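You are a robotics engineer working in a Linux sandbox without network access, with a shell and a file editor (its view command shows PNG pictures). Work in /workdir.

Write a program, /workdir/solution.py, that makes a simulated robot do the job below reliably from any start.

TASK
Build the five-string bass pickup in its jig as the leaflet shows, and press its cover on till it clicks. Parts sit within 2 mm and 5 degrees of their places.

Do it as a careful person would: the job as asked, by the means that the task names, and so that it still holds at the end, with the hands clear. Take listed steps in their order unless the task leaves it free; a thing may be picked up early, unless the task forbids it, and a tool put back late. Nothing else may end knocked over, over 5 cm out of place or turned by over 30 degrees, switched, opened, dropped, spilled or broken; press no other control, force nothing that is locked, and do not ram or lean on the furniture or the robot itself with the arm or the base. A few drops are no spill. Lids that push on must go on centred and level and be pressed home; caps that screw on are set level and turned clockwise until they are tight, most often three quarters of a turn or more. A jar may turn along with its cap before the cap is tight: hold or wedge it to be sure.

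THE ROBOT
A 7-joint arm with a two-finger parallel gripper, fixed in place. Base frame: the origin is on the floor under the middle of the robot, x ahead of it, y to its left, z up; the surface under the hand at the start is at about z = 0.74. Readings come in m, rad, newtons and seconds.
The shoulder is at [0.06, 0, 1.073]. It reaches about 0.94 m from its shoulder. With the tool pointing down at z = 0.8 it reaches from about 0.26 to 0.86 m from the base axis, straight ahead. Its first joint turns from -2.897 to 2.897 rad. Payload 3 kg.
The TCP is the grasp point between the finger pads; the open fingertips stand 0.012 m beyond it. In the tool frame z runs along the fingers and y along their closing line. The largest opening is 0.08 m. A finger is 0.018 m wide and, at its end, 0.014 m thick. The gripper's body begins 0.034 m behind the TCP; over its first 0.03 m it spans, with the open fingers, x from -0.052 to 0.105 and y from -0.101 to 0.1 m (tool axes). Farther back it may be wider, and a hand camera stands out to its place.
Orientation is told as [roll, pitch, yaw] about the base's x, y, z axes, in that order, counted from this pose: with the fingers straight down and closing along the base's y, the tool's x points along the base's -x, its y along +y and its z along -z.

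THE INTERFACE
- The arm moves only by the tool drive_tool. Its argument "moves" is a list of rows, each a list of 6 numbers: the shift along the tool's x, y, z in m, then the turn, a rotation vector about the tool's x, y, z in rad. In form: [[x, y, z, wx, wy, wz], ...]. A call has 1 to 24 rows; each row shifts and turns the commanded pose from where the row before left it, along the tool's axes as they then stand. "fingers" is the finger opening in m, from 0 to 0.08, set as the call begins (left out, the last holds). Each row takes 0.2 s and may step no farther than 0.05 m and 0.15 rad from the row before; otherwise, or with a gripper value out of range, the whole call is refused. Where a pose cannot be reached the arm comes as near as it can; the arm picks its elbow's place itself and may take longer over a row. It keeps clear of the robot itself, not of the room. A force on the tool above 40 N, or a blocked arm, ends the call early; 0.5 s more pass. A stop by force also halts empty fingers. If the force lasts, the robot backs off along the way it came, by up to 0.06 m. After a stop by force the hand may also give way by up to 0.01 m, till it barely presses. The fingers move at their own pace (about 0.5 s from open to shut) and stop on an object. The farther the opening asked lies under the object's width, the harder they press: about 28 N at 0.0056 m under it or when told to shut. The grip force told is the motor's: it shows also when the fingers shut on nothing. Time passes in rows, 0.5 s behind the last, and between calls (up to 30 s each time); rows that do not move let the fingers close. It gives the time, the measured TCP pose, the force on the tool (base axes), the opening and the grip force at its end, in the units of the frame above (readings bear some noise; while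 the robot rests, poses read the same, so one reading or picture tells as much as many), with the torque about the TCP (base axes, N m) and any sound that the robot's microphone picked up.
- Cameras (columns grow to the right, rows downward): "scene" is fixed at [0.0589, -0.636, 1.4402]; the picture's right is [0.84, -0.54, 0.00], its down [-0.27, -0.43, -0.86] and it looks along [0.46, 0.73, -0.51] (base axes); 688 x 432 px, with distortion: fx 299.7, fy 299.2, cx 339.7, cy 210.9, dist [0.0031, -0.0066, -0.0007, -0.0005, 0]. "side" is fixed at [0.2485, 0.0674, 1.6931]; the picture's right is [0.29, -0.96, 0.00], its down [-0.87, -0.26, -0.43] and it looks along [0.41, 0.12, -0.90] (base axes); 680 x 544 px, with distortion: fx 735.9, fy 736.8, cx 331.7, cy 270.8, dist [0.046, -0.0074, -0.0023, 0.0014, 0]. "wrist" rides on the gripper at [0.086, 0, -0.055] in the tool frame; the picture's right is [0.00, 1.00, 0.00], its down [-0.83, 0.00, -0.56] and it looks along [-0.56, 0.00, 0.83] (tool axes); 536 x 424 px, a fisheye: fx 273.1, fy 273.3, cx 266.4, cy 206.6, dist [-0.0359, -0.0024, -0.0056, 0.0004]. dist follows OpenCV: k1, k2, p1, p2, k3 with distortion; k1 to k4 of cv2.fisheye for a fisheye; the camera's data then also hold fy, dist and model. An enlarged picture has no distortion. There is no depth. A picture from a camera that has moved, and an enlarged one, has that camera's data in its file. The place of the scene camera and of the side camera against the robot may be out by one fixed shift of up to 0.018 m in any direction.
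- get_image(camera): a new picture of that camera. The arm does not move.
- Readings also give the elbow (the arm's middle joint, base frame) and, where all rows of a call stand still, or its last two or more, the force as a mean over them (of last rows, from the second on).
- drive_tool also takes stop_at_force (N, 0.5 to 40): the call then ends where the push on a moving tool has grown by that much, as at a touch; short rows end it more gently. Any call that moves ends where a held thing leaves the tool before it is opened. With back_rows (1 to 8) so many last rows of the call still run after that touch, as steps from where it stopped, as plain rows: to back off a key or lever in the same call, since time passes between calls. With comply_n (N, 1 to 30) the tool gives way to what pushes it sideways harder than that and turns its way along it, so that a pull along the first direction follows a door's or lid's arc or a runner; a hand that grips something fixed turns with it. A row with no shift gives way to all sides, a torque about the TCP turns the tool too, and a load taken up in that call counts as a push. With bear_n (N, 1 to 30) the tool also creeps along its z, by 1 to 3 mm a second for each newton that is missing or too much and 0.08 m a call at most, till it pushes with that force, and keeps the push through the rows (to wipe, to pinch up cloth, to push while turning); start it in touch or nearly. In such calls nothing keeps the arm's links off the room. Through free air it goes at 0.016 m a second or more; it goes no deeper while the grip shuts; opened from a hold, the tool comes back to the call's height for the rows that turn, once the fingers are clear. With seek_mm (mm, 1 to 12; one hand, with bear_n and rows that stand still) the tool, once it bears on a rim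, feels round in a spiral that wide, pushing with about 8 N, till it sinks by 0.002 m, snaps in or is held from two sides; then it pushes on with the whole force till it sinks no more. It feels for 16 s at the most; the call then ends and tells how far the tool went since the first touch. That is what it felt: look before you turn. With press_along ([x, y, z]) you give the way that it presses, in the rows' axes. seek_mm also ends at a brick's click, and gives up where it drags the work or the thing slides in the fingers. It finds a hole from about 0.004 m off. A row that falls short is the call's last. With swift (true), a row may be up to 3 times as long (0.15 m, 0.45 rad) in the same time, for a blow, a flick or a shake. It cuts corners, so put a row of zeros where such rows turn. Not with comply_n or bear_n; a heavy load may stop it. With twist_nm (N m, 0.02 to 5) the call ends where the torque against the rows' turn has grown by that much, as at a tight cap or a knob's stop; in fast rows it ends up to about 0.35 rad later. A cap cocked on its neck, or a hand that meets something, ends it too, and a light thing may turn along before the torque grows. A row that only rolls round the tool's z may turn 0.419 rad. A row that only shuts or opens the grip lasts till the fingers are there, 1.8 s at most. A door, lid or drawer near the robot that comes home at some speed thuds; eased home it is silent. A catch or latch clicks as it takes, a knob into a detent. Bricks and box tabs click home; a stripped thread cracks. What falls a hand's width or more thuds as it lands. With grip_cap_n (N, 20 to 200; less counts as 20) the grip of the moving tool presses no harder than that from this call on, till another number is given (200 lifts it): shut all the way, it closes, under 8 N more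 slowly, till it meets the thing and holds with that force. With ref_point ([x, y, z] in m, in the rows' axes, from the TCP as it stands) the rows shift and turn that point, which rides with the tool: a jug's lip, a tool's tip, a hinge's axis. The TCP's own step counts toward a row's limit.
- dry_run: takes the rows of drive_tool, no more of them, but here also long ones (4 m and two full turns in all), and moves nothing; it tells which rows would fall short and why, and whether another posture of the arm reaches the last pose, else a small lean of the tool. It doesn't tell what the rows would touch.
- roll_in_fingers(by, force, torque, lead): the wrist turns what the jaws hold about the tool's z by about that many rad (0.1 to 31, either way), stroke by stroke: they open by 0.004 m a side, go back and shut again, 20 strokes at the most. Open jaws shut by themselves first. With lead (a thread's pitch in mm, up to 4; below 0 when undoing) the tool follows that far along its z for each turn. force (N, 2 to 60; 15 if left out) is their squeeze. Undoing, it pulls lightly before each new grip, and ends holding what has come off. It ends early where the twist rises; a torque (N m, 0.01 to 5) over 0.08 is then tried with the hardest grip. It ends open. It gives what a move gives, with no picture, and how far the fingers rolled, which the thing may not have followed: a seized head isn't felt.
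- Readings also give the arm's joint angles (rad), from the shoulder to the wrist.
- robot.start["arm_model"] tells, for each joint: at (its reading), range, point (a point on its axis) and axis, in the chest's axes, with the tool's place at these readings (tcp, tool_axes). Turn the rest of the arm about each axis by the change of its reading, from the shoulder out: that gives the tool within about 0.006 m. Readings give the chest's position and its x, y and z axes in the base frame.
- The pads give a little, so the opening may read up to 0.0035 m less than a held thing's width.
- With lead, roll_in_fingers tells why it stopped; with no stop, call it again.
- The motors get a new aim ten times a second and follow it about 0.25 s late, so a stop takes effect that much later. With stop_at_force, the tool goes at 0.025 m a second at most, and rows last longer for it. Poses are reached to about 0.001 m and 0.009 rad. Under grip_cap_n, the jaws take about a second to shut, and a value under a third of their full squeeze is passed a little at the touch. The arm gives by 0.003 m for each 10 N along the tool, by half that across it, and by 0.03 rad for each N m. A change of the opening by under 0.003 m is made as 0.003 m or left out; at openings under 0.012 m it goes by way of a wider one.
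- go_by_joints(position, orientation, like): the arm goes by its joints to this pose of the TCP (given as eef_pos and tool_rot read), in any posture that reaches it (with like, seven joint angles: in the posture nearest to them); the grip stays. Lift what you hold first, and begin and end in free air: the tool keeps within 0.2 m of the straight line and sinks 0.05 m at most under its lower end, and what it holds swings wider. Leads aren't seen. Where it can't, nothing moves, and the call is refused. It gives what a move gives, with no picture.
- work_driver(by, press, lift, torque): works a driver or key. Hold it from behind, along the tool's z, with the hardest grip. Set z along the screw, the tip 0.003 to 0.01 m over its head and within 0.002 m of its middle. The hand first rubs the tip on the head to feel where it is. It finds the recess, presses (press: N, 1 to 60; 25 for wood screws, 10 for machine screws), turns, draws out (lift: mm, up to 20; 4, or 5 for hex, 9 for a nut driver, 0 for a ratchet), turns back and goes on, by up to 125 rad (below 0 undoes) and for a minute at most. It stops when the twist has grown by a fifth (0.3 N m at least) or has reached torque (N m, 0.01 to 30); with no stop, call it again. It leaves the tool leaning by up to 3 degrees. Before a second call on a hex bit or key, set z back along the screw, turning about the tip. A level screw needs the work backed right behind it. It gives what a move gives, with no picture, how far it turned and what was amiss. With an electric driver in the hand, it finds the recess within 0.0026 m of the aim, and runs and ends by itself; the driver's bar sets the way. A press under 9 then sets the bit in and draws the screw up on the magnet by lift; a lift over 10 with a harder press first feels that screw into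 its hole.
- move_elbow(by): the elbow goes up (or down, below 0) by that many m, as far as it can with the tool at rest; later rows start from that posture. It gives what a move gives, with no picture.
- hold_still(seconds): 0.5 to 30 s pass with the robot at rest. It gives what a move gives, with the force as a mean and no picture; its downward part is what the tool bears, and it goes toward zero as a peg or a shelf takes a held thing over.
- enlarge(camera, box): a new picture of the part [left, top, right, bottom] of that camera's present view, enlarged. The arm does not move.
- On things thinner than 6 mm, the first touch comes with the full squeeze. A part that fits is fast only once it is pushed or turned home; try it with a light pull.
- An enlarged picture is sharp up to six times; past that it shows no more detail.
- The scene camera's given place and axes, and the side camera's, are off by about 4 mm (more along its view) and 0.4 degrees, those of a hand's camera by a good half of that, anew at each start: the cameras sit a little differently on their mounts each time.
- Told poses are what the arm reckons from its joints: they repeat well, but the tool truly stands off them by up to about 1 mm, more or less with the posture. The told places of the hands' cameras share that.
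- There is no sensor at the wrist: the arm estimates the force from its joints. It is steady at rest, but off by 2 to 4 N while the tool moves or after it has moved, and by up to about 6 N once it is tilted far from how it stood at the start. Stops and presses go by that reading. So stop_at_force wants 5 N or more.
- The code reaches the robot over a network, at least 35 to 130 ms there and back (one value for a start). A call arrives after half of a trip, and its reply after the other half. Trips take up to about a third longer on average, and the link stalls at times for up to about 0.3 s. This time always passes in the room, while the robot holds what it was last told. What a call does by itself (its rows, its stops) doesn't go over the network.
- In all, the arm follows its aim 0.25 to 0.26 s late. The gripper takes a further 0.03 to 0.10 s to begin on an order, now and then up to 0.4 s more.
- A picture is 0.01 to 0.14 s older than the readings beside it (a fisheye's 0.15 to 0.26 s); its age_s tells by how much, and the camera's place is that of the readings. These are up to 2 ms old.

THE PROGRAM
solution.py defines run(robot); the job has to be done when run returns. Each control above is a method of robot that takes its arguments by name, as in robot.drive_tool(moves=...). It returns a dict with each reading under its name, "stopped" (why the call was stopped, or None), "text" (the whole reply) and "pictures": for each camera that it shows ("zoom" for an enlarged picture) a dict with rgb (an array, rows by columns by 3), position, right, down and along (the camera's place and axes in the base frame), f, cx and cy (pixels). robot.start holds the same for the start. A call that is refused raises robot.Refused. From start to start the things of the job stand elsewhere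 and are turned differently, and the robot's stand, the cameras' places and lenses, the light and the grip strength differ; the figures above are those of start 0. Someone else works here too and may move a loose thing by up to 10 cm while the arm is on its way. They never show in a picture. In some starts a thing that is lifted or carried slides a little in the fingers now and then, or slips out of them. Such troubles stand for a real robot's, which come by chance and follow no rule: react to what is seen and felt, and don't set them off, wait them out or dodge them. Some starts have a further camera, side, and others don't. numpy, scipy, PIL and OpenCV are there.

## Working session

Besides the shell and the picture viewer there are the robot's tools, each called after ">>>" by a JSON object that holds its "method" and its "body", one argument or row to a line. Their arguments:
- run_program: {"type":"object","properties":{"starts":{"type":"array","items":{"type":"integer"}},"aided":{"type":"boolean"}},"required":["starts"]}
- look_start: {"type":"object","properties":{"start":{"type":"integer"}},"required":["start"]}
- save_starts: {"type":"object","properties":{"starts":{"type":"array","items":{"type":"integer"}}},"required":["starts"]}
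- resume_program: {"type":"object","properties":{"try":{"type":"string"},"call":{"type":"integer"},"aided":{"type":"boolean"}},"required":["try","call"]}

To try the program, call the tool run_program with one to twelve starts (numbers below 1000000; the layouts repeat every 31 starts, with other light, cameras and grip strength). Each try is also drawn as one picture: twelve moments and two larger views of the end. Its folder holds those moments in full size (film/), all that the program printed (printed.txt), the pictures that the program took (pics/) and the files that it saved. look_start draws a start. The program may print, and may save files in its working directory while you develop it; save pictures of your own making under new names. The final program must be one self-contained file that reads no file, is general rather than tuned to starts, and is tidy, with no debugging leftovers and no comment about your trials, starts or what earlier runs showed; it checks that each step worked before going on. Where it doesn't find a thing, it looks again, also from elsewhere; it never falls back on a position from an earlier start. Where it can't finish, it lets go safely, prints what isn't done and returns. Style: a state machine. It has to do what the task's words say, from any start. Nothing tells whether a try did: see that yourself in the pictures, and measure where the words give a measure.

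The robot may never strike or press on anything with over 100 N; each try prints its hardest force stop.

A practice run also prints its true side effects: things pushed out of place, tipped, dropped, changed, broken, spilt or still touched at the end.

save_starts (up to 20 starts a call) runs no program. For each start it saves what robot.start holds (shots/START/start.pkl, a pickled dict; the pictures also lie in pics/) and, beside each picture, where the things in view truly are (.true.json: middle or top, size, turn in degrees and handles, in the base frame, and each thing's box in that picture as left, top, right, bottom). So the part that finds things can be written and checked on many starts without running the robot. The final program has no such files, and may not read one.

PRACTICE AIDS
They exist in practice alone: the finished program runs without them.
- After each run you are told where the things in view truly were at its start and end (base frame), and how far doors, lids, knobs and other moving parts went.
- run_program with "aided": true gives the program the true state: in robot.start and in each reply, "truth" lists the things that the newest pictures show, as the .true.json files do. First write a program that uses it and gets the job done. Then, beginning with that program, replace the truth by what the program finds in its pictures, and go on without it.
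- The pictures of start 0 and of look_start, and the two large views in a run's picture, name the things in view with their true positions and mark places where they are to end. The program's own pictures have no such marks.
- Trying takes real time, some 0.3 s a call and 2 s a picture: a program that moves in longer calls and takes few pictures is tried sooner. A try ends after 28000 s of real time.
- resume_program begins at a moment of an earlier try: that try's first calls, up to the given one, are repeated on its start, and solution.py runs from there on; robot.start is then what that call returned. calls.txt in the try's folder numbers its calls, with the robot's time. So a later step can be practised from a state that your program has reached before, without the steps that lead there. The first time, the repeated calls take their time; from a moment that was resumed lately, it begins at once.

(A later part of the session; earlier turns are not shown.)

```bash
cd /workdir && cat src/j_job.py
```

```text
# ---------------------------------------------------------------- the job, as a state machine

State = Enum("State", "LOCATE SURVEY CHOOSE EXAMINE PICK DRAG TIP INSERT SET_DOWN CHECK PRESS RECOVER FINISH END")
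# state: how the part is handled; way: the poses for that; then: the state after a pick.
Plan = namedtuple("Plan", "state part way then")

MOST_SETBACKS = 24
MOST_STEPS = 400
TABLE_DROP = 1.5 * MM
# Spots to look at (along and across the jig) and the reach of the search, for each survey in turn.
SURVEYS = [
    ([(a * s, b) for b, s in ((-0.16, 1), (0.0, -1), (0.15, 1)) for a in (-0.32, -0.16, 0, 0.16, 0.32)], (0.40, 0.30)),
    ([(a * s, b) for b, s in ((-0.24, 1), (-0.1, -1), (0.04, 1), (0.17, -1))
      for a in (-0.4, -0.24, -0.08, 0.08, 0.24, 0.4)], (0.5, 0.38)),
]
# Wrist twists (degrees, the best first) for two looks at a thing from different sides.
SIDES_TO_LOOK_FROM = ((-20, -50, 10, -85), (120, 90, 150, 60, 180))
# The part that each kind is lined up with.
BASES = {"magnet": "plate", "coil": "plate", "pole": "coil", "cover": "plate"}
FOOTPRINT = np.array([(a * 57, b * 30, 26) for a, b in QUADRANTS]) * MM


class Job:
    """Each state is the method of its name, which gives the next state."""

    def __init__(self, robot):
        self.arm = Arm(robot)
        self.eye = Eye(self.arm)
        self.bench = None
        self.plan = None
        self.held = None
        self.seat = None
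        self.failed_tools = []
        self.survey_turn = 0
        self.presses = Counter()
        self.setbacks = []

    # ------------------------------------------------------------ moves that several states use

    def go(self, goal, opening=None):
        body = [hand_points(0.08), hand_points(0.0)]
        if self.held is not None:
            body.append(apply(self.held, self.plan.part.shape.points[::3]))
        options = {} if opening is None else {"fingers": float(opening)}
        way = route(self.arm.pose, goal, self.bench.ground(), np.vstack(body))
        self.arm.follow(way[:4])
        self.arm.follow(way[4:], **options)
        self.arm.slide(goal, 20 * MM, rest=3, **options)

    def views_from_above(self, points):
        """Yields views of the points from two sides, as far as the arm can get there."""
        for twists in SIDES_TO_LOOK_FROM:
            stand = next(vantages(self.eye, points.mean(axis=0), self.bench.ground(), twists), None)
            if stand is not None:
                self.go(stand, 0.08)
                yield self.eye.look(points, 14)

    def let_go(self):
        self.held = None
        self.arm.fingers(self.plan.way.width + RELEASE)
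        self.arm.slide(shift(*way_in(self.arm.pose) * 20 * MM) @ self.arm.pose, 5 * MM)

    def find_in_hand(self, view):
        """Finds how the part sits between the fingers."""
        kind, held = self.plan.part.kind, self.held
        slides = sorted(itertools.product((0, -6, 6, -12, 12), (0, 4, 8), (0, -10, 10, -20, 20)), key=norm)
        steps = [difference(held, shift(x * MM, 0, z * MM) @ turn(Y * np.radians(pitch)) @ held)
                 for x, z, pitch in slides]
        T, agreement = best_fit(kind, view.tool @ held, [view], spread_of(kind, 2 * MM, 0.04), 2.5 * MM, (), steps, 0.55)
        if agreement < 0.35:
            raise Trouble(f"the {kind} does not show in the fingers")
        self.held = inverse(view.tool) @ T

    def sight_seat(self):
        """Looks at the held part and at its seat. Gives the jig's pose as that seat bears it out."""
        bench, part = self.bench, self.plan.part
        view = self.eye.look(np.vstack([apply(self.arm.pose @ self.held, part.shape.corners), apply(bench.jig, FOOTPRINT)]), 12)
        self.find_in_hand(view)
        in_hand = [(part.shape, view.tool @ self.held)]
        built = list(bench.built.values())
        jig, agreement = best_fit("jig", bench.jig, [view], np.repeat([1.5 * MM, 0.005], 3), 2.5 * MM, in_hand + blockers_of(built))
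        if part.kind in BASES:
            base = bench.built[BASES[part.kind], self.seat // len(HOLES)]
            move = jig @ inverse(bench.jig)
            others = [(thing.shape, move @ thing.T) for thing in [bench.frame, *built] if thing is not base]
            spread = [0.6 * MM, 0.6 * MM, 0.2 * MM, 0.002, 0.002, 0.01]
            T, agreement = best_fit(base.kind, move @ base.T, [view], spread, 1.2 * MM, in_hand + others)
            jig = T @ inverse(base.T) @ bench.jig
        if agreement < 0.25:
            raise Trouble(f"the seat for the {part.kind} does not show")
        return jig

    def centre(self, target):
        """Brings the held part to the target. What the arm's coarse steps leave is made up by a slight tilt."""
        arm, part = self.arm, self.plan.part
        play = HANDLING[part.kind].play * MM
        foot = part.shape.corners[part.shape.corners[:, 2] < 0.1 * MM]
        for attempt in range(8):
            T = arm.pose @ self.held
            misses = apply(target, foot) - apply(T, foot)
            if norm(misses[:, :2]).max() < play * (1 + attempt / 8):
                return
            miss, lever = misses.mean(axis=0) * [1, 1, 0], T[:3, 3] - arm.pose[:3, 3]
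            if part.kind == "pole" and norm(miss) < 0.8 * MM:
                arm.slide(shift(*arm.pose[:3, 3]) @ turn(np.cross(lever, miss) / norm(lever) ** 2) @ pose(axes=arm.pose[:3, :3]), rest=3)
            else:
                arm.slide(target @ inverse(self.held), rest=3)

    # ------------------------------------------------------------ the states

    def locate(self):
        rough = find_jig(self.arm, self.eye)
        jig = calibrate(self.eye, rough, calibration_views(self.arm, self.eye, rough))
        if jig is None:
            raise Trouble("the views of the jig do not agree")
        self.bench = Bench(jig)
        return State.SURVEY

    def survey(self):
        spots, reach = SURVEYS[self.survey_turn % len(SURVEYS)]
        views = []
        for stand in survey_stands(self.eye, self.bench.jig, spots):
            if views:
                self.arm.travel(stand)
            else:
                self.go(stand, 0.08)
            views.append(self.eye.enlarge([151, 92, 381, 290]))
        self.bench.take_stock(views, *reach)
        return State.CHOOSE

    def choose(self):
        bench, kind = self.bench, self.bench.next_kind()
        if kind is None:
            return State.FINISH
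        wanted = [thing for thing in bench.loose if thing.kind == kind]
        if not wanted:
            self.survey_turn += 1
            raise Trouble(f"no {kind} was found")
        self.plan = next(plans(bench, wanted, self.failed_tools), None)
        if self.plan is None:
            self.failed_tools.clear()
            self.survey_turn += 1
            raise Trouble(f"no {kind} can be reached")
        return self.plan.state if self.plan.part.close_views else State.EXAMINE

    def examine(self):
        part = self.plan.part
        views, seen = [], None
        for view in self.views_from_above(part.corners):
            views.append(view)
            seen = seen_again(part, views, self.bench)
            if part.on_table and seen.on_table and seen.agreement > 0.55:
                break
        if seen is None or seen.agreement < 0.4:
            self.bench.empty_places.append((part.kind, part.middle))
            raise Trouble(f"the {part.kind} is not where it was seen")
        seen.close_views = views
        self.bench.loose[self.bench.loose.index(part)] = seen
        return State.CHOOSE

    def pick(self):
        arm, part, grasp = self.arm, self.plan.part, self.plan.way
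        up = way_in(grasp.tool)
        rise = part.corners[:, 2].max() - apply(grasp.tool, Z * FINGERTIP)[2] + 12 * MM
        self.go(shift(*up * rise) @ grasp.tool, grasp.opening)
        tool = self.follow_part(part) @ grasp.tool
        arm.settle(shift(*up * rise) @ tool)
        skims = part.on_table and apply(tool, hand_points(grasp.width))[:, 2].min() < self.bench.table + 1.5 * MM
        touched = arm.feel(shift(*-up * 4 * MM * skims) @ tool, 2 * MM)
        if touched and (arm.pose - tool)[:3, 3] @ up > 2 * MM:
            self.failed_tools.append(tool)
            raise Trouble(f"the fingers met something on their way to the {part.kind}")
        arm.fingers(0)
        if not -4.5 * MM < arm.opening - grasp.width < 2 * MM:
            self.failed_tools.append(tool)
            arm.fingers(grasp.opening)
            raise Trouble(f"the fingers did not get the {part.kind}")
        self.held = grasp.held
        self.bench.loose.remove(part)
        arm.slide(shift(*up * 15 * MM) @ arm.pose, 4 * MM, rest=0)
        return self.plan.then

    def follow_part(self, part):
        """Looks at the part from just above it, and gives the move by which it is off its known pose."""
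        view = self.eye.look(part.corners, 14)
        others = blockers_of(self.bench.near(part.middle, without=part))
        spread = spread_of(part.kind, 2 * MM, 0.03)
        if part.on_table:
            upright = np.abs(part.T[2, :3])
            spread *= np.r_[1 - 0.75 * upright, 0.03 + upright]
        T, agreement = best_fit(part.kind, part.T, [view], spread, 3 * MM, others)
        if agreement < 0.3:
            raise Trouble(f"the {part.kind} has been moved")
        if not part.on_table:
            T, _ = best_fit(part.kind, T, [*part.close_views, view], spread, 1.5 * MM, others)
        return T @ inverse(part.T)

    def insert(self):
        arm, bench, kind = self.arm, self.bench, self.plan.part.kind
        handling, self.seat = HANDLING[kind], bench.free_seats(kind)[0]
        ground = bench.ground()

        def placing_now():
            return best_placing(self.held, self.plan.way.width, bench.seat_goals(kind), ground, (handling.drop + 1) * MM)

        def over(goal, height):
            return shift(z=(handling.entry + height) * MM) @ goal

        arm.clicks = 0
        placing = placing_now()
        self.go(over(placing.goal, 10) @ inverse(self.held))
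        self.sight_seat()
        placing = placing_now()
        if placing is None:
            return State.SET_DOWN
        if norm(difference(arm.pose @ self.held, placing.goal)[3:]) > 0.5:
            self.go(over(placing.goal, 10) @ inverse(self.held))
        for offset in ((0, 0), (0, 0), (0.6, 0), (-0.6, 0), (0, 0.6), (0, -0.6)):
            arm.slide(over(placing.goal, 3) @ inverse(self.held), rest=3)
            goal = self.sight_seat() @ inverse(bench.jig) @ placing.goal @ shift(*np.multiply(offset, MM))
            self.centre(over(goal, 3))
            height = (arm.pose @ self.held)[2, 3] - goal[2, 3]
            arm.feel(shift(z=placing.drop - height - 3 * MM) @ arm.pose)
            height = (arm.pose @ self.held)[2, 3] - goal[2, 3]
            if height < (handling.entry + placing.drop / MM) / 2 * MM:
                if placing.drop > 0:
                    arm.rise(1 * MM)
                bench.build(kind, self.seat)
                self.let_go()
                if kind == "cover":
                    return State.PRESS
                return State.CHOOSE if kind == "pole" and bench.free_seats(kind) else State.CHECK
            arm.rise(3 * MM)
        return State.SET_DOWN

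    def set_down(self):
        arm, bench, part = self.arm, self.bench, self.plan.part
        ground = bench.ground()
        placings = (best_placing(self.held, self.plan.way.width, bench.table_goals(part, ground, attitudes), ground, drop)
                    for drop in (TABLE_DROP, 15 * MM) for attitudes in ways_to_rest(part))
        placing = next(filter(None, placings), None)
        if placing is None:
            raise Trouble(f"there is no place to put the {part.kind}")
        self.go(shift(z=25 * MM) @ placing.tool)
        arm.feel(shift(z=-8 * MM) @ placing.tool, 2 * MM)
        T = settle_on_table(part.shape, arm.pose @ self.held, bench.table)
        self.let_go()
        bench.loose.append(Thing(part.kind, canonical(part.kind, T), on_table=True))
        return State.CHOOSE

    def drag(self):
        arm, part = self.arm, self.plan.part
        tool, opening, path = self.plan.way
        self.go(shift(z=25 * MM) @ tool, opening)
        self.follow_part(part)
        if not arm.feel(shift(z=-5 * MM) @ tool, 2 * MM):
            raise Trouble(f"the {part.kind} was not felt")
        stops = [shift(*offset) @ arm.pose for offset in [(0, 0), *path]]
        steps = [T for a, b in zip(stops, stops[1:]) for T in line(a, b, 3 * MM)]
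        arm.follow(stops[:1] * 3 + steps, rest=1, bear_n=7, press_along=(-arm.pose[2, :3]).tolist())
        arm.rise(20 * MM)
        self.bench.loose[self.bench.loose.index(part)] = Thing(part.kind, shift(*path[-1]) @ part.T)
        return State.SURVEY

    def tip(self):
        arm, part = self.arm, self.plan.part
        tools, opening = self.plan.way
        self.go(shift(z=18 * MM) @ tools[0], opening)
        move = self.follow_part(part)
        arm.settle(shift(z=18 * MM) @ move @ tools[0])
        if not arm.feel(shift(z=-5 * MM) @ move @ tools[0]):
            raise Trouble(f"the {part.kind} was not felt")
        move = shift(z=-1.5 * MM) @ arm.pose @ inverse(tools[0])
        arm.follow([move @ tool for tool in tools], rest=1)
        arm.rise(20 * MM)
        return State.SURVEY

    def check(self):
        """Looks at the uppermost layer of the pickup from two sides."""
        bench, kind = self.bench, self.plan.part.kind
        views = list(self.views_from_above(bench.frame.corners))
        for view in views:
            blockers = blockers_of(bench.built.values())
            jig, _ = best_fit("jig", bench.jig, [view], np.repeat([1.5 * MM, 0.005], 3), 2.5 * MM, blockers)
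            view.tool = bench.jig @ inverse(jig) @ view.tool
        for (other, index), thing in list(bench.built.items()):
            if other != kind:
                continue
            steps = [(0, 0, z * MM, 0, 0, 0) for z in (0, 2.5, 5, 8, 12)]
            blockers = blockers_of(bench.near(thing.middle, without=thing, distance=0.08))
            T, agreement = best_fit(kind, thing.T, views, spread_of(kind, 1.5 * MM, 0.05), 2 * MM, blockers, steps, 0.6)
            misses = apply(T, thing.shape.corners) - thing.corners
            lined_up = agreement > 0.35 and norm(misses[:, :2]).max() < 2.2 * MM
            if self.arm.clicks if kind == "cover" else lined_up and misses[:, 2].max() < 1.2 * MM:
                continue
            self.seat = index
            self.presses[kind, index] += 1
            if lined_up and self.presses[kind, index] % 3:
                return State.PRESS
            del bench.built[kind, index]
            raise Trouble(f"a {kind} does not sit in its place")
        return State.CHOOSE

    def press(self):
        arm, kind = self.arm, self.plan.part.kind
        thing = self.bench.built[kind, self.seat]
        ways = presses(thing, self.bench.ground(without=thing))
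        if not ways:
            raise Trouble(f"there is no room to press on the {kind}")
        tool, opening = ways[0]
        self.go(shift(z=(HANDLING[kind].entry + 8) * MM) @ tool, opening)
        arm.settle(shift(z=(HANDLING[kind].entry + 8) * MM) @ tool)
        arm.feel(shift(z=-4 * MM) @ tool)
        for force in (28, 33):
            if kind == "cover" and not arm.clicks:
                arm.feel(shift(z=-20 * MM) @ tool, force=force)
        arm.rise(20 * MM)
        return State.CHECK

    def recover(self):
        if len(self.setbacks) > MOST_SETBACKS:
            return State.FINISH
        if self.bench is None:
            return State.LOCATE
        if self.held is not None and self.arm.opening > 3 * MM:
            return State.SET_DOWN
        self.held = None
        self.arm.fingers(self.arm.opening + RELEASE)
        return State.SURVEY

    def finish(self):
        if self.held is not None:
            self.arm.feel(shift(z=self.bench.table - self.arm.pose[2, 3]) @ self.arm.pose, 2 * MM)
            self.let_go()
        self.arm.rise(max(TABLE_GUESS + 0.16 - self.arm.pose[2, 3], 0.01), 20 * MM)
        return State.END

    def report(self):
        missing = {kind: len(self.bench.free_seats(kind) if self.bench else SEATS[kind]) for kind in SEATS}
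        if any(missing.values()):
            print("Not done. Not fitted:", ", ".join(f"{count} x {kind}" for kind, count in missing.items() if count))
            print("Last trouble:", self.setbacks[-1] if self.setbacks else "too many steps")
        else:
            print("The pickup is built and its cover is pressed home.")


def ways_to_rest(part):
    """Sets of attitudes in which the part may be put on the table, the most useful first.

    A lying pole is best let go at a tilt from which it settles upright."""
    if not is_toppled(part):
        return [[resting(part.shape)]]
    if part.kind != "pole":
        return [[resting(part.shape, roll=90)]]
    standing = [[resting(part.shape, pitch=end + side * tilt) for end in (0, 180) for side in (1, -1)] for tilt in (13, 17)]
    return standing + [[resting(part.shape, pitch=pitch) for pitch in (90, -90)]]


def plans(bench, wanted, failed):
    """Yields ways to get on with one of the wanted parts, the most direct first."""
    def carry(part, ground, goals, drop, then):
        grasp = best_grasp(grasps(part, ground), lambda held, width: best_placing(held, width, goals, ground, drop), failed)
        if grasp:
            yield Plan(State.PICK, part, grasp, then)

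    def aside(part):
        ground = bench.ground(without=part)
        way = is_toppled(part) and part.on_table and part.kind != "pole" and tipping_path(part, ground)
        if way:
            yield Plan(State.TIP, part, way, None)
        for attitudes in ways_to_rest(part):
            yield from carry(part, ground, bench.table_goals(part, ground, attitudes), TABLE_DROP, State.SET_DOWN)
        for tool, opening in presses(part, ground)[:6] if part.kind != "pole" else ():
            path = drag_path(part, tool, opening, ground)
            if path is not None:
                yield Plan(State.DRAG, part, (tool, opening, path), None)

    parts = [thing for thing in bench.loose if bench.is_on_work(thing)] or wanted
    parts = sorted(map(bench.uppermost, parts), key=lambda part: (not part.close_views, norm(part.middle - bench.jig[:3, 3])))
    for part in parts:
        if part in wanted and not is_toppled(part) and not any(bench.is_on_work(t) for t in bench.loose if t is not part):
            drop = HANDLING[part.kind].drop * MM
            yield from carry(part, bench.ground(without=part), bench.seat_goals(part.kind), drop, State.INSERT)
    for part in parts:
        if not part.close_views:
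            yield Plan(State.EXAMINE, part, None, None)
        yield from aside(part)
    for other in bench.loose:
        if other not in parts and any(gap_between(other, part) < 30 * MM for part in parts):
            yield from aside(other)


def run(robot):
    job = Job(robot)
    state = State.LOCATE
    for step in itertools.count():
        if step == MOST_STEPS:
            state = State.FINISH
        try:
            state = getattr(job, state.name.lower())()
        except (Trouble, robot.Refused) as trouble:
            job.setbacks.append(str(trouble))
            state = State.END if state is State.FINISH else State.RECOVER
        if state is State.END:
            break
    job.report()
```

```bash
cd /workdir && cat src/d_eye.py src/e_search.py src/f_survey.py
```

```text
# ---------------------------------------------------------------- the hand camera

def camera_pose(picture):
    u, _, v = np.linalg.svd(np.array([picture["right"], picture["down"], picture["along"]]).T)
    return pose(picture["position"], u @ v)


class View:
    """An enlarged (undistorted) picture of the hand camera."""

    def __init__(self, picture, eye, opening):
        self.eye, self.rgb = eye, picture["rgb"]
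        self.focal, self.centre = picture["f"], np.array([picture["cx"], picture["cy"]])
        self.size = np.array(self.rgb.shape[1::-1])
        self.tool = camera_pose(picture) @ inverse(eye.told_mount)
        self.hand = hand_shape(round(opening, 4))
        self.tones = cv2.GaussianBlur(np.log(self.rgb.astype(np.float32) + 15), (0, 0), 0.9)

    @property
    def camera(self):
        return self.tool @ self.eye.mount

    def project(self, points):
        local = apply(inverse(self.camera), points)
        return local[..., :2] / np.maximum(local[..., 2:], 1e-3) * self.focal + self.centre

    def inside(self, pixels, margin=0):
        return ((pixels >= margin) & (pixels <= self.size - 1 - margin)).all(axis=-1)

    def hidden(self, points, blockers=()):
        """Which points lie behind the hand or behind one of the (shape, pose) blockers."""
        hidden = np.zeros(len(points), bool)
        for shape, T in [(self.hand, self.tool), *blockers]:
            to_shape = inverse(T)
            hidden |= shape.hides(apply(to_shape, self.camera[:3, 3]), apply(to_shape, points))
        return hidden

    def clear_mask(self, blockers=()):
        """1 where the picture is free of the fingers and of the blockers."""
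        mask = np.ones(self.rgb.shape[:2], np.float32)
        bodies = [apply(self.tool, solid.corners) for solid in self.hand.solids[1:]]
        for points in bodies + [apply(T, shape.points) for shape, T in blockers]:
            points = points[apply(inverse(self.camera), points)[:, 2] > 0.02]
            if len(points):
                cv2.fillConvexPoly(mask, cv2.convexHull(self.project(points).round().astype(np.int32)), 0)
        return cv2.erode(mask, np.ones((9, 9)), borderValue=0)


class Eye:
    """Takes views, and knows how the camera truly sits on the hand."""

    def __init__(self, arm):
        self.arm = arm
        self.lens = arm.reply["pictures"]["wrist"]
        self.told_mount = inverse(arm.pose) @ camera_pose(self.lens)
        self.mount = self.told_mount

    def fisheye_pixels(self, points):
        lens = self.lens
        local = apply(inverse(self.arm.pose @ self.mount), points)
        angle = np.arctan2(norm(local[:, :2]), local[:, 2])
        radius = angle * np.polyval([*lens["dist"][::-1], 1], angle ** 2)
        return unit(local[:, :2]) * radius[:, None] * [lens["f"], lens["fy"]] + [lens["cx"], lens["cy"]]

    def look(self, points, margin=6):
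        """An enlarged view that shows the points."""
        pixels = self.fisheye_pixels(points)
        limit = np.array(self.lens["rgb"].shape[1::-1]) - 1
        middle = np.clip((pixels.min(axis=0) + pixels.max(axis=0)) / 2, 0, limit)
        half = np.maximum(np.ptp(pixels, axis=0) / 2 + margin, 40)
        return self.enlarge(np.r_[np.maximum(middle - half, 0), np.minimum(middle + half, limit)])

    def enlarge(self, box):
        reply = self.arm.robot.enlarge(camera="wrist", box=[int(round(v)) for v in box])
        return View(reply["pictures"]["zoom"], self, self.arm.opening)

    def stand_off(self, point, distance, yaw, lean=(0, 0, 0)):
        """The tool pose from which the camera looks straight at the point."""
        axes = tool_pose((0, 0, 0), yaw, lean)
        return shift(*(point - apply(axes @ self.mount, Z * distance))) @ axes


# ---------------------------------------------------------------- fitting shapes to views

Match = namedtuple("Match", "points pixels normals weights expected")


def match_edges(shape, T, view, reach, blockers=()):
    """Looks across each visible edge of the shape for the nearest edge in the picture."""
    index = shape.visible(apply(inverse(T), view.camera[:3, 3]))
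    points = apply(T, shape.points[index])
    pixels = view.project(points)
    shown = view.inside(pixels, reach + 3) & ~view.hidden(points, blockers)
    index, pixels = index[shown], pixels[shown]
    if not len(index):
        return Match(np.zeros((0, 3)), pixels, pixels, np.zeros(0), 0.0)
    along = unit(view.project(apply(T, shape.points[index] + 0.1 * MM * shape.tangents[index])) - pixels)
    across = along[:, ::-1] * [1, -1]
    steps = np.arange(-np.ceil(reach) - 1, np.ceil(reach) + 1.1, 0.5)
    profile = 0
    for offset in (-1.5, 0, 1.5):
        grid = ((pixels + offset * along)[:, None] + steps[:, None] * across[:, None]).astype(np.float32)
        profile = profile + cv2.remap(view.tones, grid[..., 0], grid[..., 1], cv2.INTER_CUBIC) / 3
    slope = norm(profile[:, 2:] - profile[:, :-2])
    before, here, after, steps = slope[:, :-2], slope[:, 1:-1], slope[:, 2:], steps[2:-2]
    merit = np.where((here > before) & (here >= after), np.minimum(here, 0.15), 0)
    merit = merit * np.exp(-0.5 * (steps / (0.6 * reach)) ** 2)
    best = np.arange(len(index)), merit.argmax(axis=1)
    bend = np.minimum(before[best] - 2 * here[best] + after[best], -1e-9)
    offsets = steps[best[1]] + 0.25 * (before[best] - after[best]) / bend
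    weights = np.clip((here[best] - 0.035) / 0.1, 0, 1) * (merit[best] > 0) * shape.weights[index]
    found = weights > 0
    return Match(shape.points[index][found], (pixels + offsets[:, None] * across)[found],
                 across[found], weights[found], shape.weights[index].sum())


def edge_equations(match, T, view, reach):
    """Normal equations for a step of T, and how much of the edges agree with the picture."""
    in_camera = inverse(view.camera) @ T
    local = apply(in_camera, match.points)
    ray = local[:, :2] / local[:, 2:]
    misses = ((ray * view.focal + view.centre - match.pixels) * match.normals).sum(axis=1)
    pull = np.c_[match.normals, -(match.normals * ray).sum(axis=1)] * view.focal / local[:, 2:]
    pull = pull @ in_camera[:3, :3]
    J = np.c_[pull, np.cross(match.points, pull)]
    weights = match.weights / (1 + (misses / (0.3 * reach)) ** 2) / 4
    agreement = (match.weights * np.exp(-0.5 * misses ** 2)).sum()
    return J.T @ (J * weights[:, None]), J.T @ (weights * misses), agreement


def fit(shape, guess, views, spread, reaches=(8, 5, 3, 2), blockers=(), start=None):
    """The pose near the guess (spread: its doubt along its own six axes) that suits the views best.

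    Also gives the share of the visible edges that the pictures bear out."""
    prior = np.diag(np.asarray(spread, float) ** -2)
    T = guess if start is None else start
    for reach in reaches:
        matches = [match_edges(shape, T, view, reach, blockers) for view in views]
        for _ in range(3):
            H, g, agreement = map(sum, zip(*[edge_equations(m, T, v, reach) for m, v in zip(matches, views)]))
            T = nudged(T, -np.linalg.solve(H + prior, g + prior @ difference(guess, T)))
    return T, agreement / max(sum(m.expected for m in matches), 10)


# ---------------------------------------------------------------- searching views for things

TABLE_GUESS = 0.74


class Relief:
    """Edges and colours of several views, gathered on a grid of places above a patch of the table.

    An edge is kept as a complex number with twice its direction as the angle."""

    LEVEL = 3 * MM

    def __init__(self, views, low, high, table, cell=1.5 * MM, levels=21, blockers=()):
        self.views, self.cell, self.table = views, cell, table
        self.origin = np.r_[low[:2], table]
        self.size = tuple(np.ceil((high[:2] - low[:2]) / cell).astype(int))
        edges = np.zeros((levels, *self.size[::-1], 2), np.float32)
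        tones = np.zeros((levels, *self.size[::-1], 3), np.float32)
        seen = np.zeros((levels, *self.size[::-1]), np.float32)
        for view in views:
            flat, shown = self.flatten(view, blockers)
            field = self.edge_field(flat, shown)
            flat = self.shrink(flat * shown[..., None])
            shown = self.shrink(shown)
            for level in range(levels):
                lift = self.lifting(view, level * self.LEVEL)
                for total, layer in ((edges, field), (tones, flat), (seen, shown)):
                    total[level] += cv2.warpAffine(layer, lift, self.size)
        share = 1 / np.maximum(seen, 0.5)[..., None]
        self.edges = (edges * share).view(np.complex64)[..., 0]
        self.tones, self.seen = tones * share, seen

    def shrink(self, layer):
        return cv2.resize(layer, self.size, interpolation=cv2.INTER_AREA)

    def flatten(self, view, blockers):
        """The view as the table's plane would look from above, at half the cell size."""
        to_camera = inverse(view.camera)
        corner = apply(to_camera, self.origin - [self.cell / 4, self.cell / 4, 0])
        lens = np.array([[view.focal, 0, view.centre[0]], [0, view.focal, view.centre[1]], [0, 0, 1]])
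        warp = lens @ np.c_[to_camera[:3, :2] * self.cell / 2, corner]
        size, flags = (2 * self.size[0], 2 * self.size[1]), cv2.WARP_INVERSE_MAP | cv2.INTER_LINEAR
        flat = cv2.warpPerspective(view.tones, warp, size, flags=flags, borderMode=cv2.BORDER_REPLICATE)
        shown = cv2.warpPerspective(view.clear_mask(blockers), warp, size, flags=flags)
        ahead = np.add.outer(np.arange(size[1]) * warp[2, 1], np.arange(size[0]) * warp[2, 0]) + warp[2, 2]
        return flat, (shown * (ahead > 0)).astype(np.float32)

    def edge_field(self, flat, shown):
        dx, dy = (cv2.Sobel(flat, -1, *order, scale=1000 / 8) for order in ((1, 0), (0, 1)))
        strongest = (dx * dx + dy * dy).argmax(axis=2)[..., None]
        dx, dy = (np.take_along_axis(d, strongest, 2)[..., 0] for d in (dx, dy))
        on_edge = cv2.Canny(dx.astype(np.int16), dy.astype(np.int16), 15, 30, L2gradient=True) > 0
        power = dx * dx + dy * dy + 1e-6
        field = np.dstack([dy * dy - dx * dx, -2 * dx * dy]) * (on_edge * shown / power)[..., None]
        field = cv2.GaussianBlur(self.shrink(field.astype(np.float32)), (0, 0), 1.0) * 5
        return field / np.maximum(norm(field), 1)[..., None]

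    def lifting(self, view, height):
        """Moves a flattened view from the table's plane to one that is higher."""
        eye = (view.camera[:3, 3] - self.origin) / self.cell
        scale = 1 - height / self.cell / eye[2]
        return np.c_[np.eye(2) * scale, eye[:2] * (1 - scale)]

    def cells(self, points):
        index = np.rint((points - self.origin) / [self.cell, self.cell, self.LEVEL]).astype(np.int32)
        x, y, z = (np.clip(index[..., i], 0, n - 1) for i, n in enumerate(self.seen.shape[::-1]))
        return (z * self.size[1] + y) * self.size[0] + x

    def places(self, mask, every=2):
        """The table's points under the cells of a mask."""
        y, x = np.nonzero(mask[::every, ::every])
        return self.origin + np.c_[x, y, 0 * x] * self.cell * every

    def score(self, outline, positions, axes):
        """How well an outline lies on edges, for many poses at once."""
        points, tangents = outline
        cells = self.cells(positions[:, None] + points @ axes.transpose(0, 2, 1))
        return (self.edges.ravel()[cells] * unturn(tangents @ axes.transpose(0, 2, 1))).real.mean(axis=1)

    def gather(self, volume, points, places):
        """The volume's values at the points, as they stand over each of many places."""
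        middle = self.origin + np.r_[self.size, 0] // 2 * self.cell
        offsets = self.cells(middle + points) - self.cells(middle)
        return volume.ravel().take(self.cells(places)[:, None] + offsets, mode="clip")


def unturn(directions):
    return (directions[..., 0] - 1j * directions[..., 1]) ** 2


def outline_of(shape, attitude, count=64):
    """Points and directions of the edges that a shape in this attitude shows from above."""
    up = attitude[2, :3]
    index = shape.visible(shape.middle + up * 100)
    index = index[np.abs(shape.tangents[index] @ up) < 0.7]
    marks = np.cumsum(shape.weights[index])
    index = index[np.searchsorted(marks, (np.arange(count) + 0.5) / count * marks[-1])]
    return shape.points[index], shape.tangents[index]


def resting(shape, lift=0, pitch=0, roll=0):
    """A pose with the shape's middle over the origin and its lowest point at lift (mm and degrees)."""
    T = turn(Y * np.radians(pitch)) @ turn(X * np.radians(roll)) @ shift(*-shape.middle)
    return shift(z=lift * MM - apply(T, shape.corners)[:, 2].min()) @ T


def upper_side(shape, T, step=2 * MM):
    corners = apply(T, shape.corners)
    places = grid(corners.min(axis=0) + step / 2, corners.max(axis=0), step)
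    heights = shape.top(shift(z=1) @ T, places)
    return np.c_[places, heights - 1][heights > 0]


def scan(relief, shape, attitudes, places, yaws, apart, suits=None):
    """Yields the best poses, some way apart, among all places, yaws and attitudes.

    They are judged by the edges round them and, if given, by a volume that tells where the colour suits."""
    best = np.zeros(len(places))
    poses = np.zeros((len(places), 4, 4))
    for attitude in attitudes:
        points, tangents = outline_of(shape, attitude)
        face = upper_side(shape, attitude)
        face = np.random.default_rng(0).permutation(face)[:24]
        for yaw in yaws:
            T = turn(Z * yaw) @ attitude
            directions = unturn(tangents @ T[:3, :3].T).astype(np.complex64)
            scores = (relief.gather(relief.edges, apply(T, points), places) @ directions).real / len(points)
            if suits is not None:
                scores *= np.minimum(1.4 * relief.gather(suits, apply(turn(Z * yaw), face), places).mean(axis=1), 1)
            better = scores > best
            best[better], poses[better] = scores[better], T
    poses[:, :3, 3] += places
    while best.max(initial=0) > 0.2:
        chosen = best.argmax()
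        best[norm(places - places[chosen]) < apart] = 0
        yield poses[chosen]


def climb(relief, shape, T, spread):
    """Improves a pose by random trials that close in on the best."""
    outline, dice = outline_of(shape, T), np.random.default_rng(0)
    corners = shape.solids[0].corners
    for scale in (1.0, 1.0, 0.7, 0.7, 0.5, 0.35, 0.25):
        steps = np.vstack([np.zeros(6), dice.normal(size=(400, 6)) * spread * scale])
        axes = T[:3, :3] @ Rotation.from_rotvec(steps[:, 3:]).as_matrix()
        positions = apply(T, shape.middle + steps[:, :3]) - axes @ shape.middle
        sunk = relief.table - positions[:, 2] - (axes[:, 2] @ corners.T).min(axis=1)
        positions[:, 2] += np.maximum(sunk, 0)
        best = relief.score(outline, positions, axes).argmax()
        T = pose(positions[best], axes[best])
    return T


# ---------------------------------------------------------------- the jig and the camera's mount

def jig_in(view):
    """The jig's pose if the view shows it. Its y axis points away from the robot."""
    foot = apply(view.tool, [-0.13, 0, 0])
    relief = Relief([view], foot - 0.33, foot + 0.33, TABLE_GUESS, 2 * MM, 11)
    warmth = relief.tones[6, ..., 0] - relief.tones[6, ..., 2]
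    pads = cv2.GaussianBlur(warmth, (0, 0), 14) - cv2.GaussianBlur(warmth, (0, 0), 3) > 0.1
    places = relief.places(pads & (relief.seen[6] > 0.9))
    guesses = scan(relief, SHAPES["jig"], [shift()], places, np.radians(np.arange(0, 180, 3)), 0.03)
    for guess in itertools.islice(guesses, 3):
        T, agreement = fit(SHAPES["jig"], guess, [view], [0.005, 0.005, 0.003, 0.005, 0.005, 0.05], (4, 3, 2))
        if agreement > 0.5:
            return T if T[:3, 1] @ (T[:3, 3] - SHOULDER) > 0 else T @ turn(Z * np.pi)
    return None


def find_jig(arm, eye):
    """Sweeps the hand camera round the robot, the second time from other places."""
    here = to_polar(arm.pose)[1]
    for radius, azimuths in ((0.47, (30, 65, -5, -40, 100)), (0.56, range(-58, 120, 22))):
        for azimuth in sorted(np.radians(azimuths), key=lambda a: abs(a - here)):
            arm.travel(from_polar([radius, azimuth, 1.09, 0, 0, 0]))
            jig = jig_in(eye.enlarge([126, 20, 406, 290]))
            if jig is not None:
                return jig
    raise Trouble("the jig was not found")


def calibration_views(arm, eye, jig):
    shape, views = SHAPES["jig"], []
    azimuth = to_polar(jig @ pose(axes=DOWN))[1]
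    for twist, pitch, roll in ((0, -15, 0), (-80, 10, 15), (-30, 20, 0), (50, 0, -20), (100, 25, 0), (170, 15, 0)):
        yaw = azimuth + np.radians(twist)
        lean = apply(turn(Z * yaw), np.radians([roll, pitch, 0]))
        stand = eye.stand_off(apply(jig, shape.middle), 0.21, yaw, lean)
        if in_range(stand):
            arm.travel(stand, rest=3)
            views.append(eye.look(apply(jig, shape.corners)))
    return views


def calibrate(eye, jig, views):
    """Finds the camera's mount and the jig's pose that agree with the jig as seen from all sides."""
    def misses(x):
        mount, level = nudged(eye.told_mount, x[:6]), flat_pose(*x[6:])
        rows = [difference(level, view.tool @ mount @ T) / np.repeat([0.3 * MM, 0.002], 3) for view, T in seen]
        return np.r_[np.ravel(rows), x[:6] / 0.005]

    x = np.r_[np.zeros(6), jig[:3, 3], yaw_of(jig)]
    for reaches, doubt in (((30, 20, 14, 10, 6, 3, 2), 0.01), ((10, 6, 3, 2), 0.002), ((4, 3, 2), 0.002)):
        fits = [(view, *fit(SHAPES["jig"], jig, [view], [doubt] * 6, reaches)) for view in views]
        seen = [(view, inverse(view.camera) @ T) for view, T, agreement in fits if agreement > 0.35]
        if len(seen) >= 2:
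            x = least_squares(misses, x, loss="soft_l1", x_scale=MM).x
            eye.mount, jig = nudged(eye.told_mount, x[:6]), flat_pose(*x[6:])
    if len(seen) < 4 or np.abs(misses(x)).mean() > 1.5:
        return None
    return jig


def survey_stands(eye, jig, spots):
    """Yields a tool pose from which to view the table round each spot (given along and across the jig)."""
    yaw = yaw_of(jig) + np.pi / 2
    for along, across in spots:
        spot = apply(jig, [along, across, 0])
        for pitch in np.radians((18, 9, 0, -9, -18)):
            stand = eye.stand_off(spot, 0.34, yaw, apply(turn(Z * yaw), Y * pitch))
            if in_range(stand) and apply(inverse(jig), stand[:3, 3])[1] < 0.13:
                yield stand
                break
```

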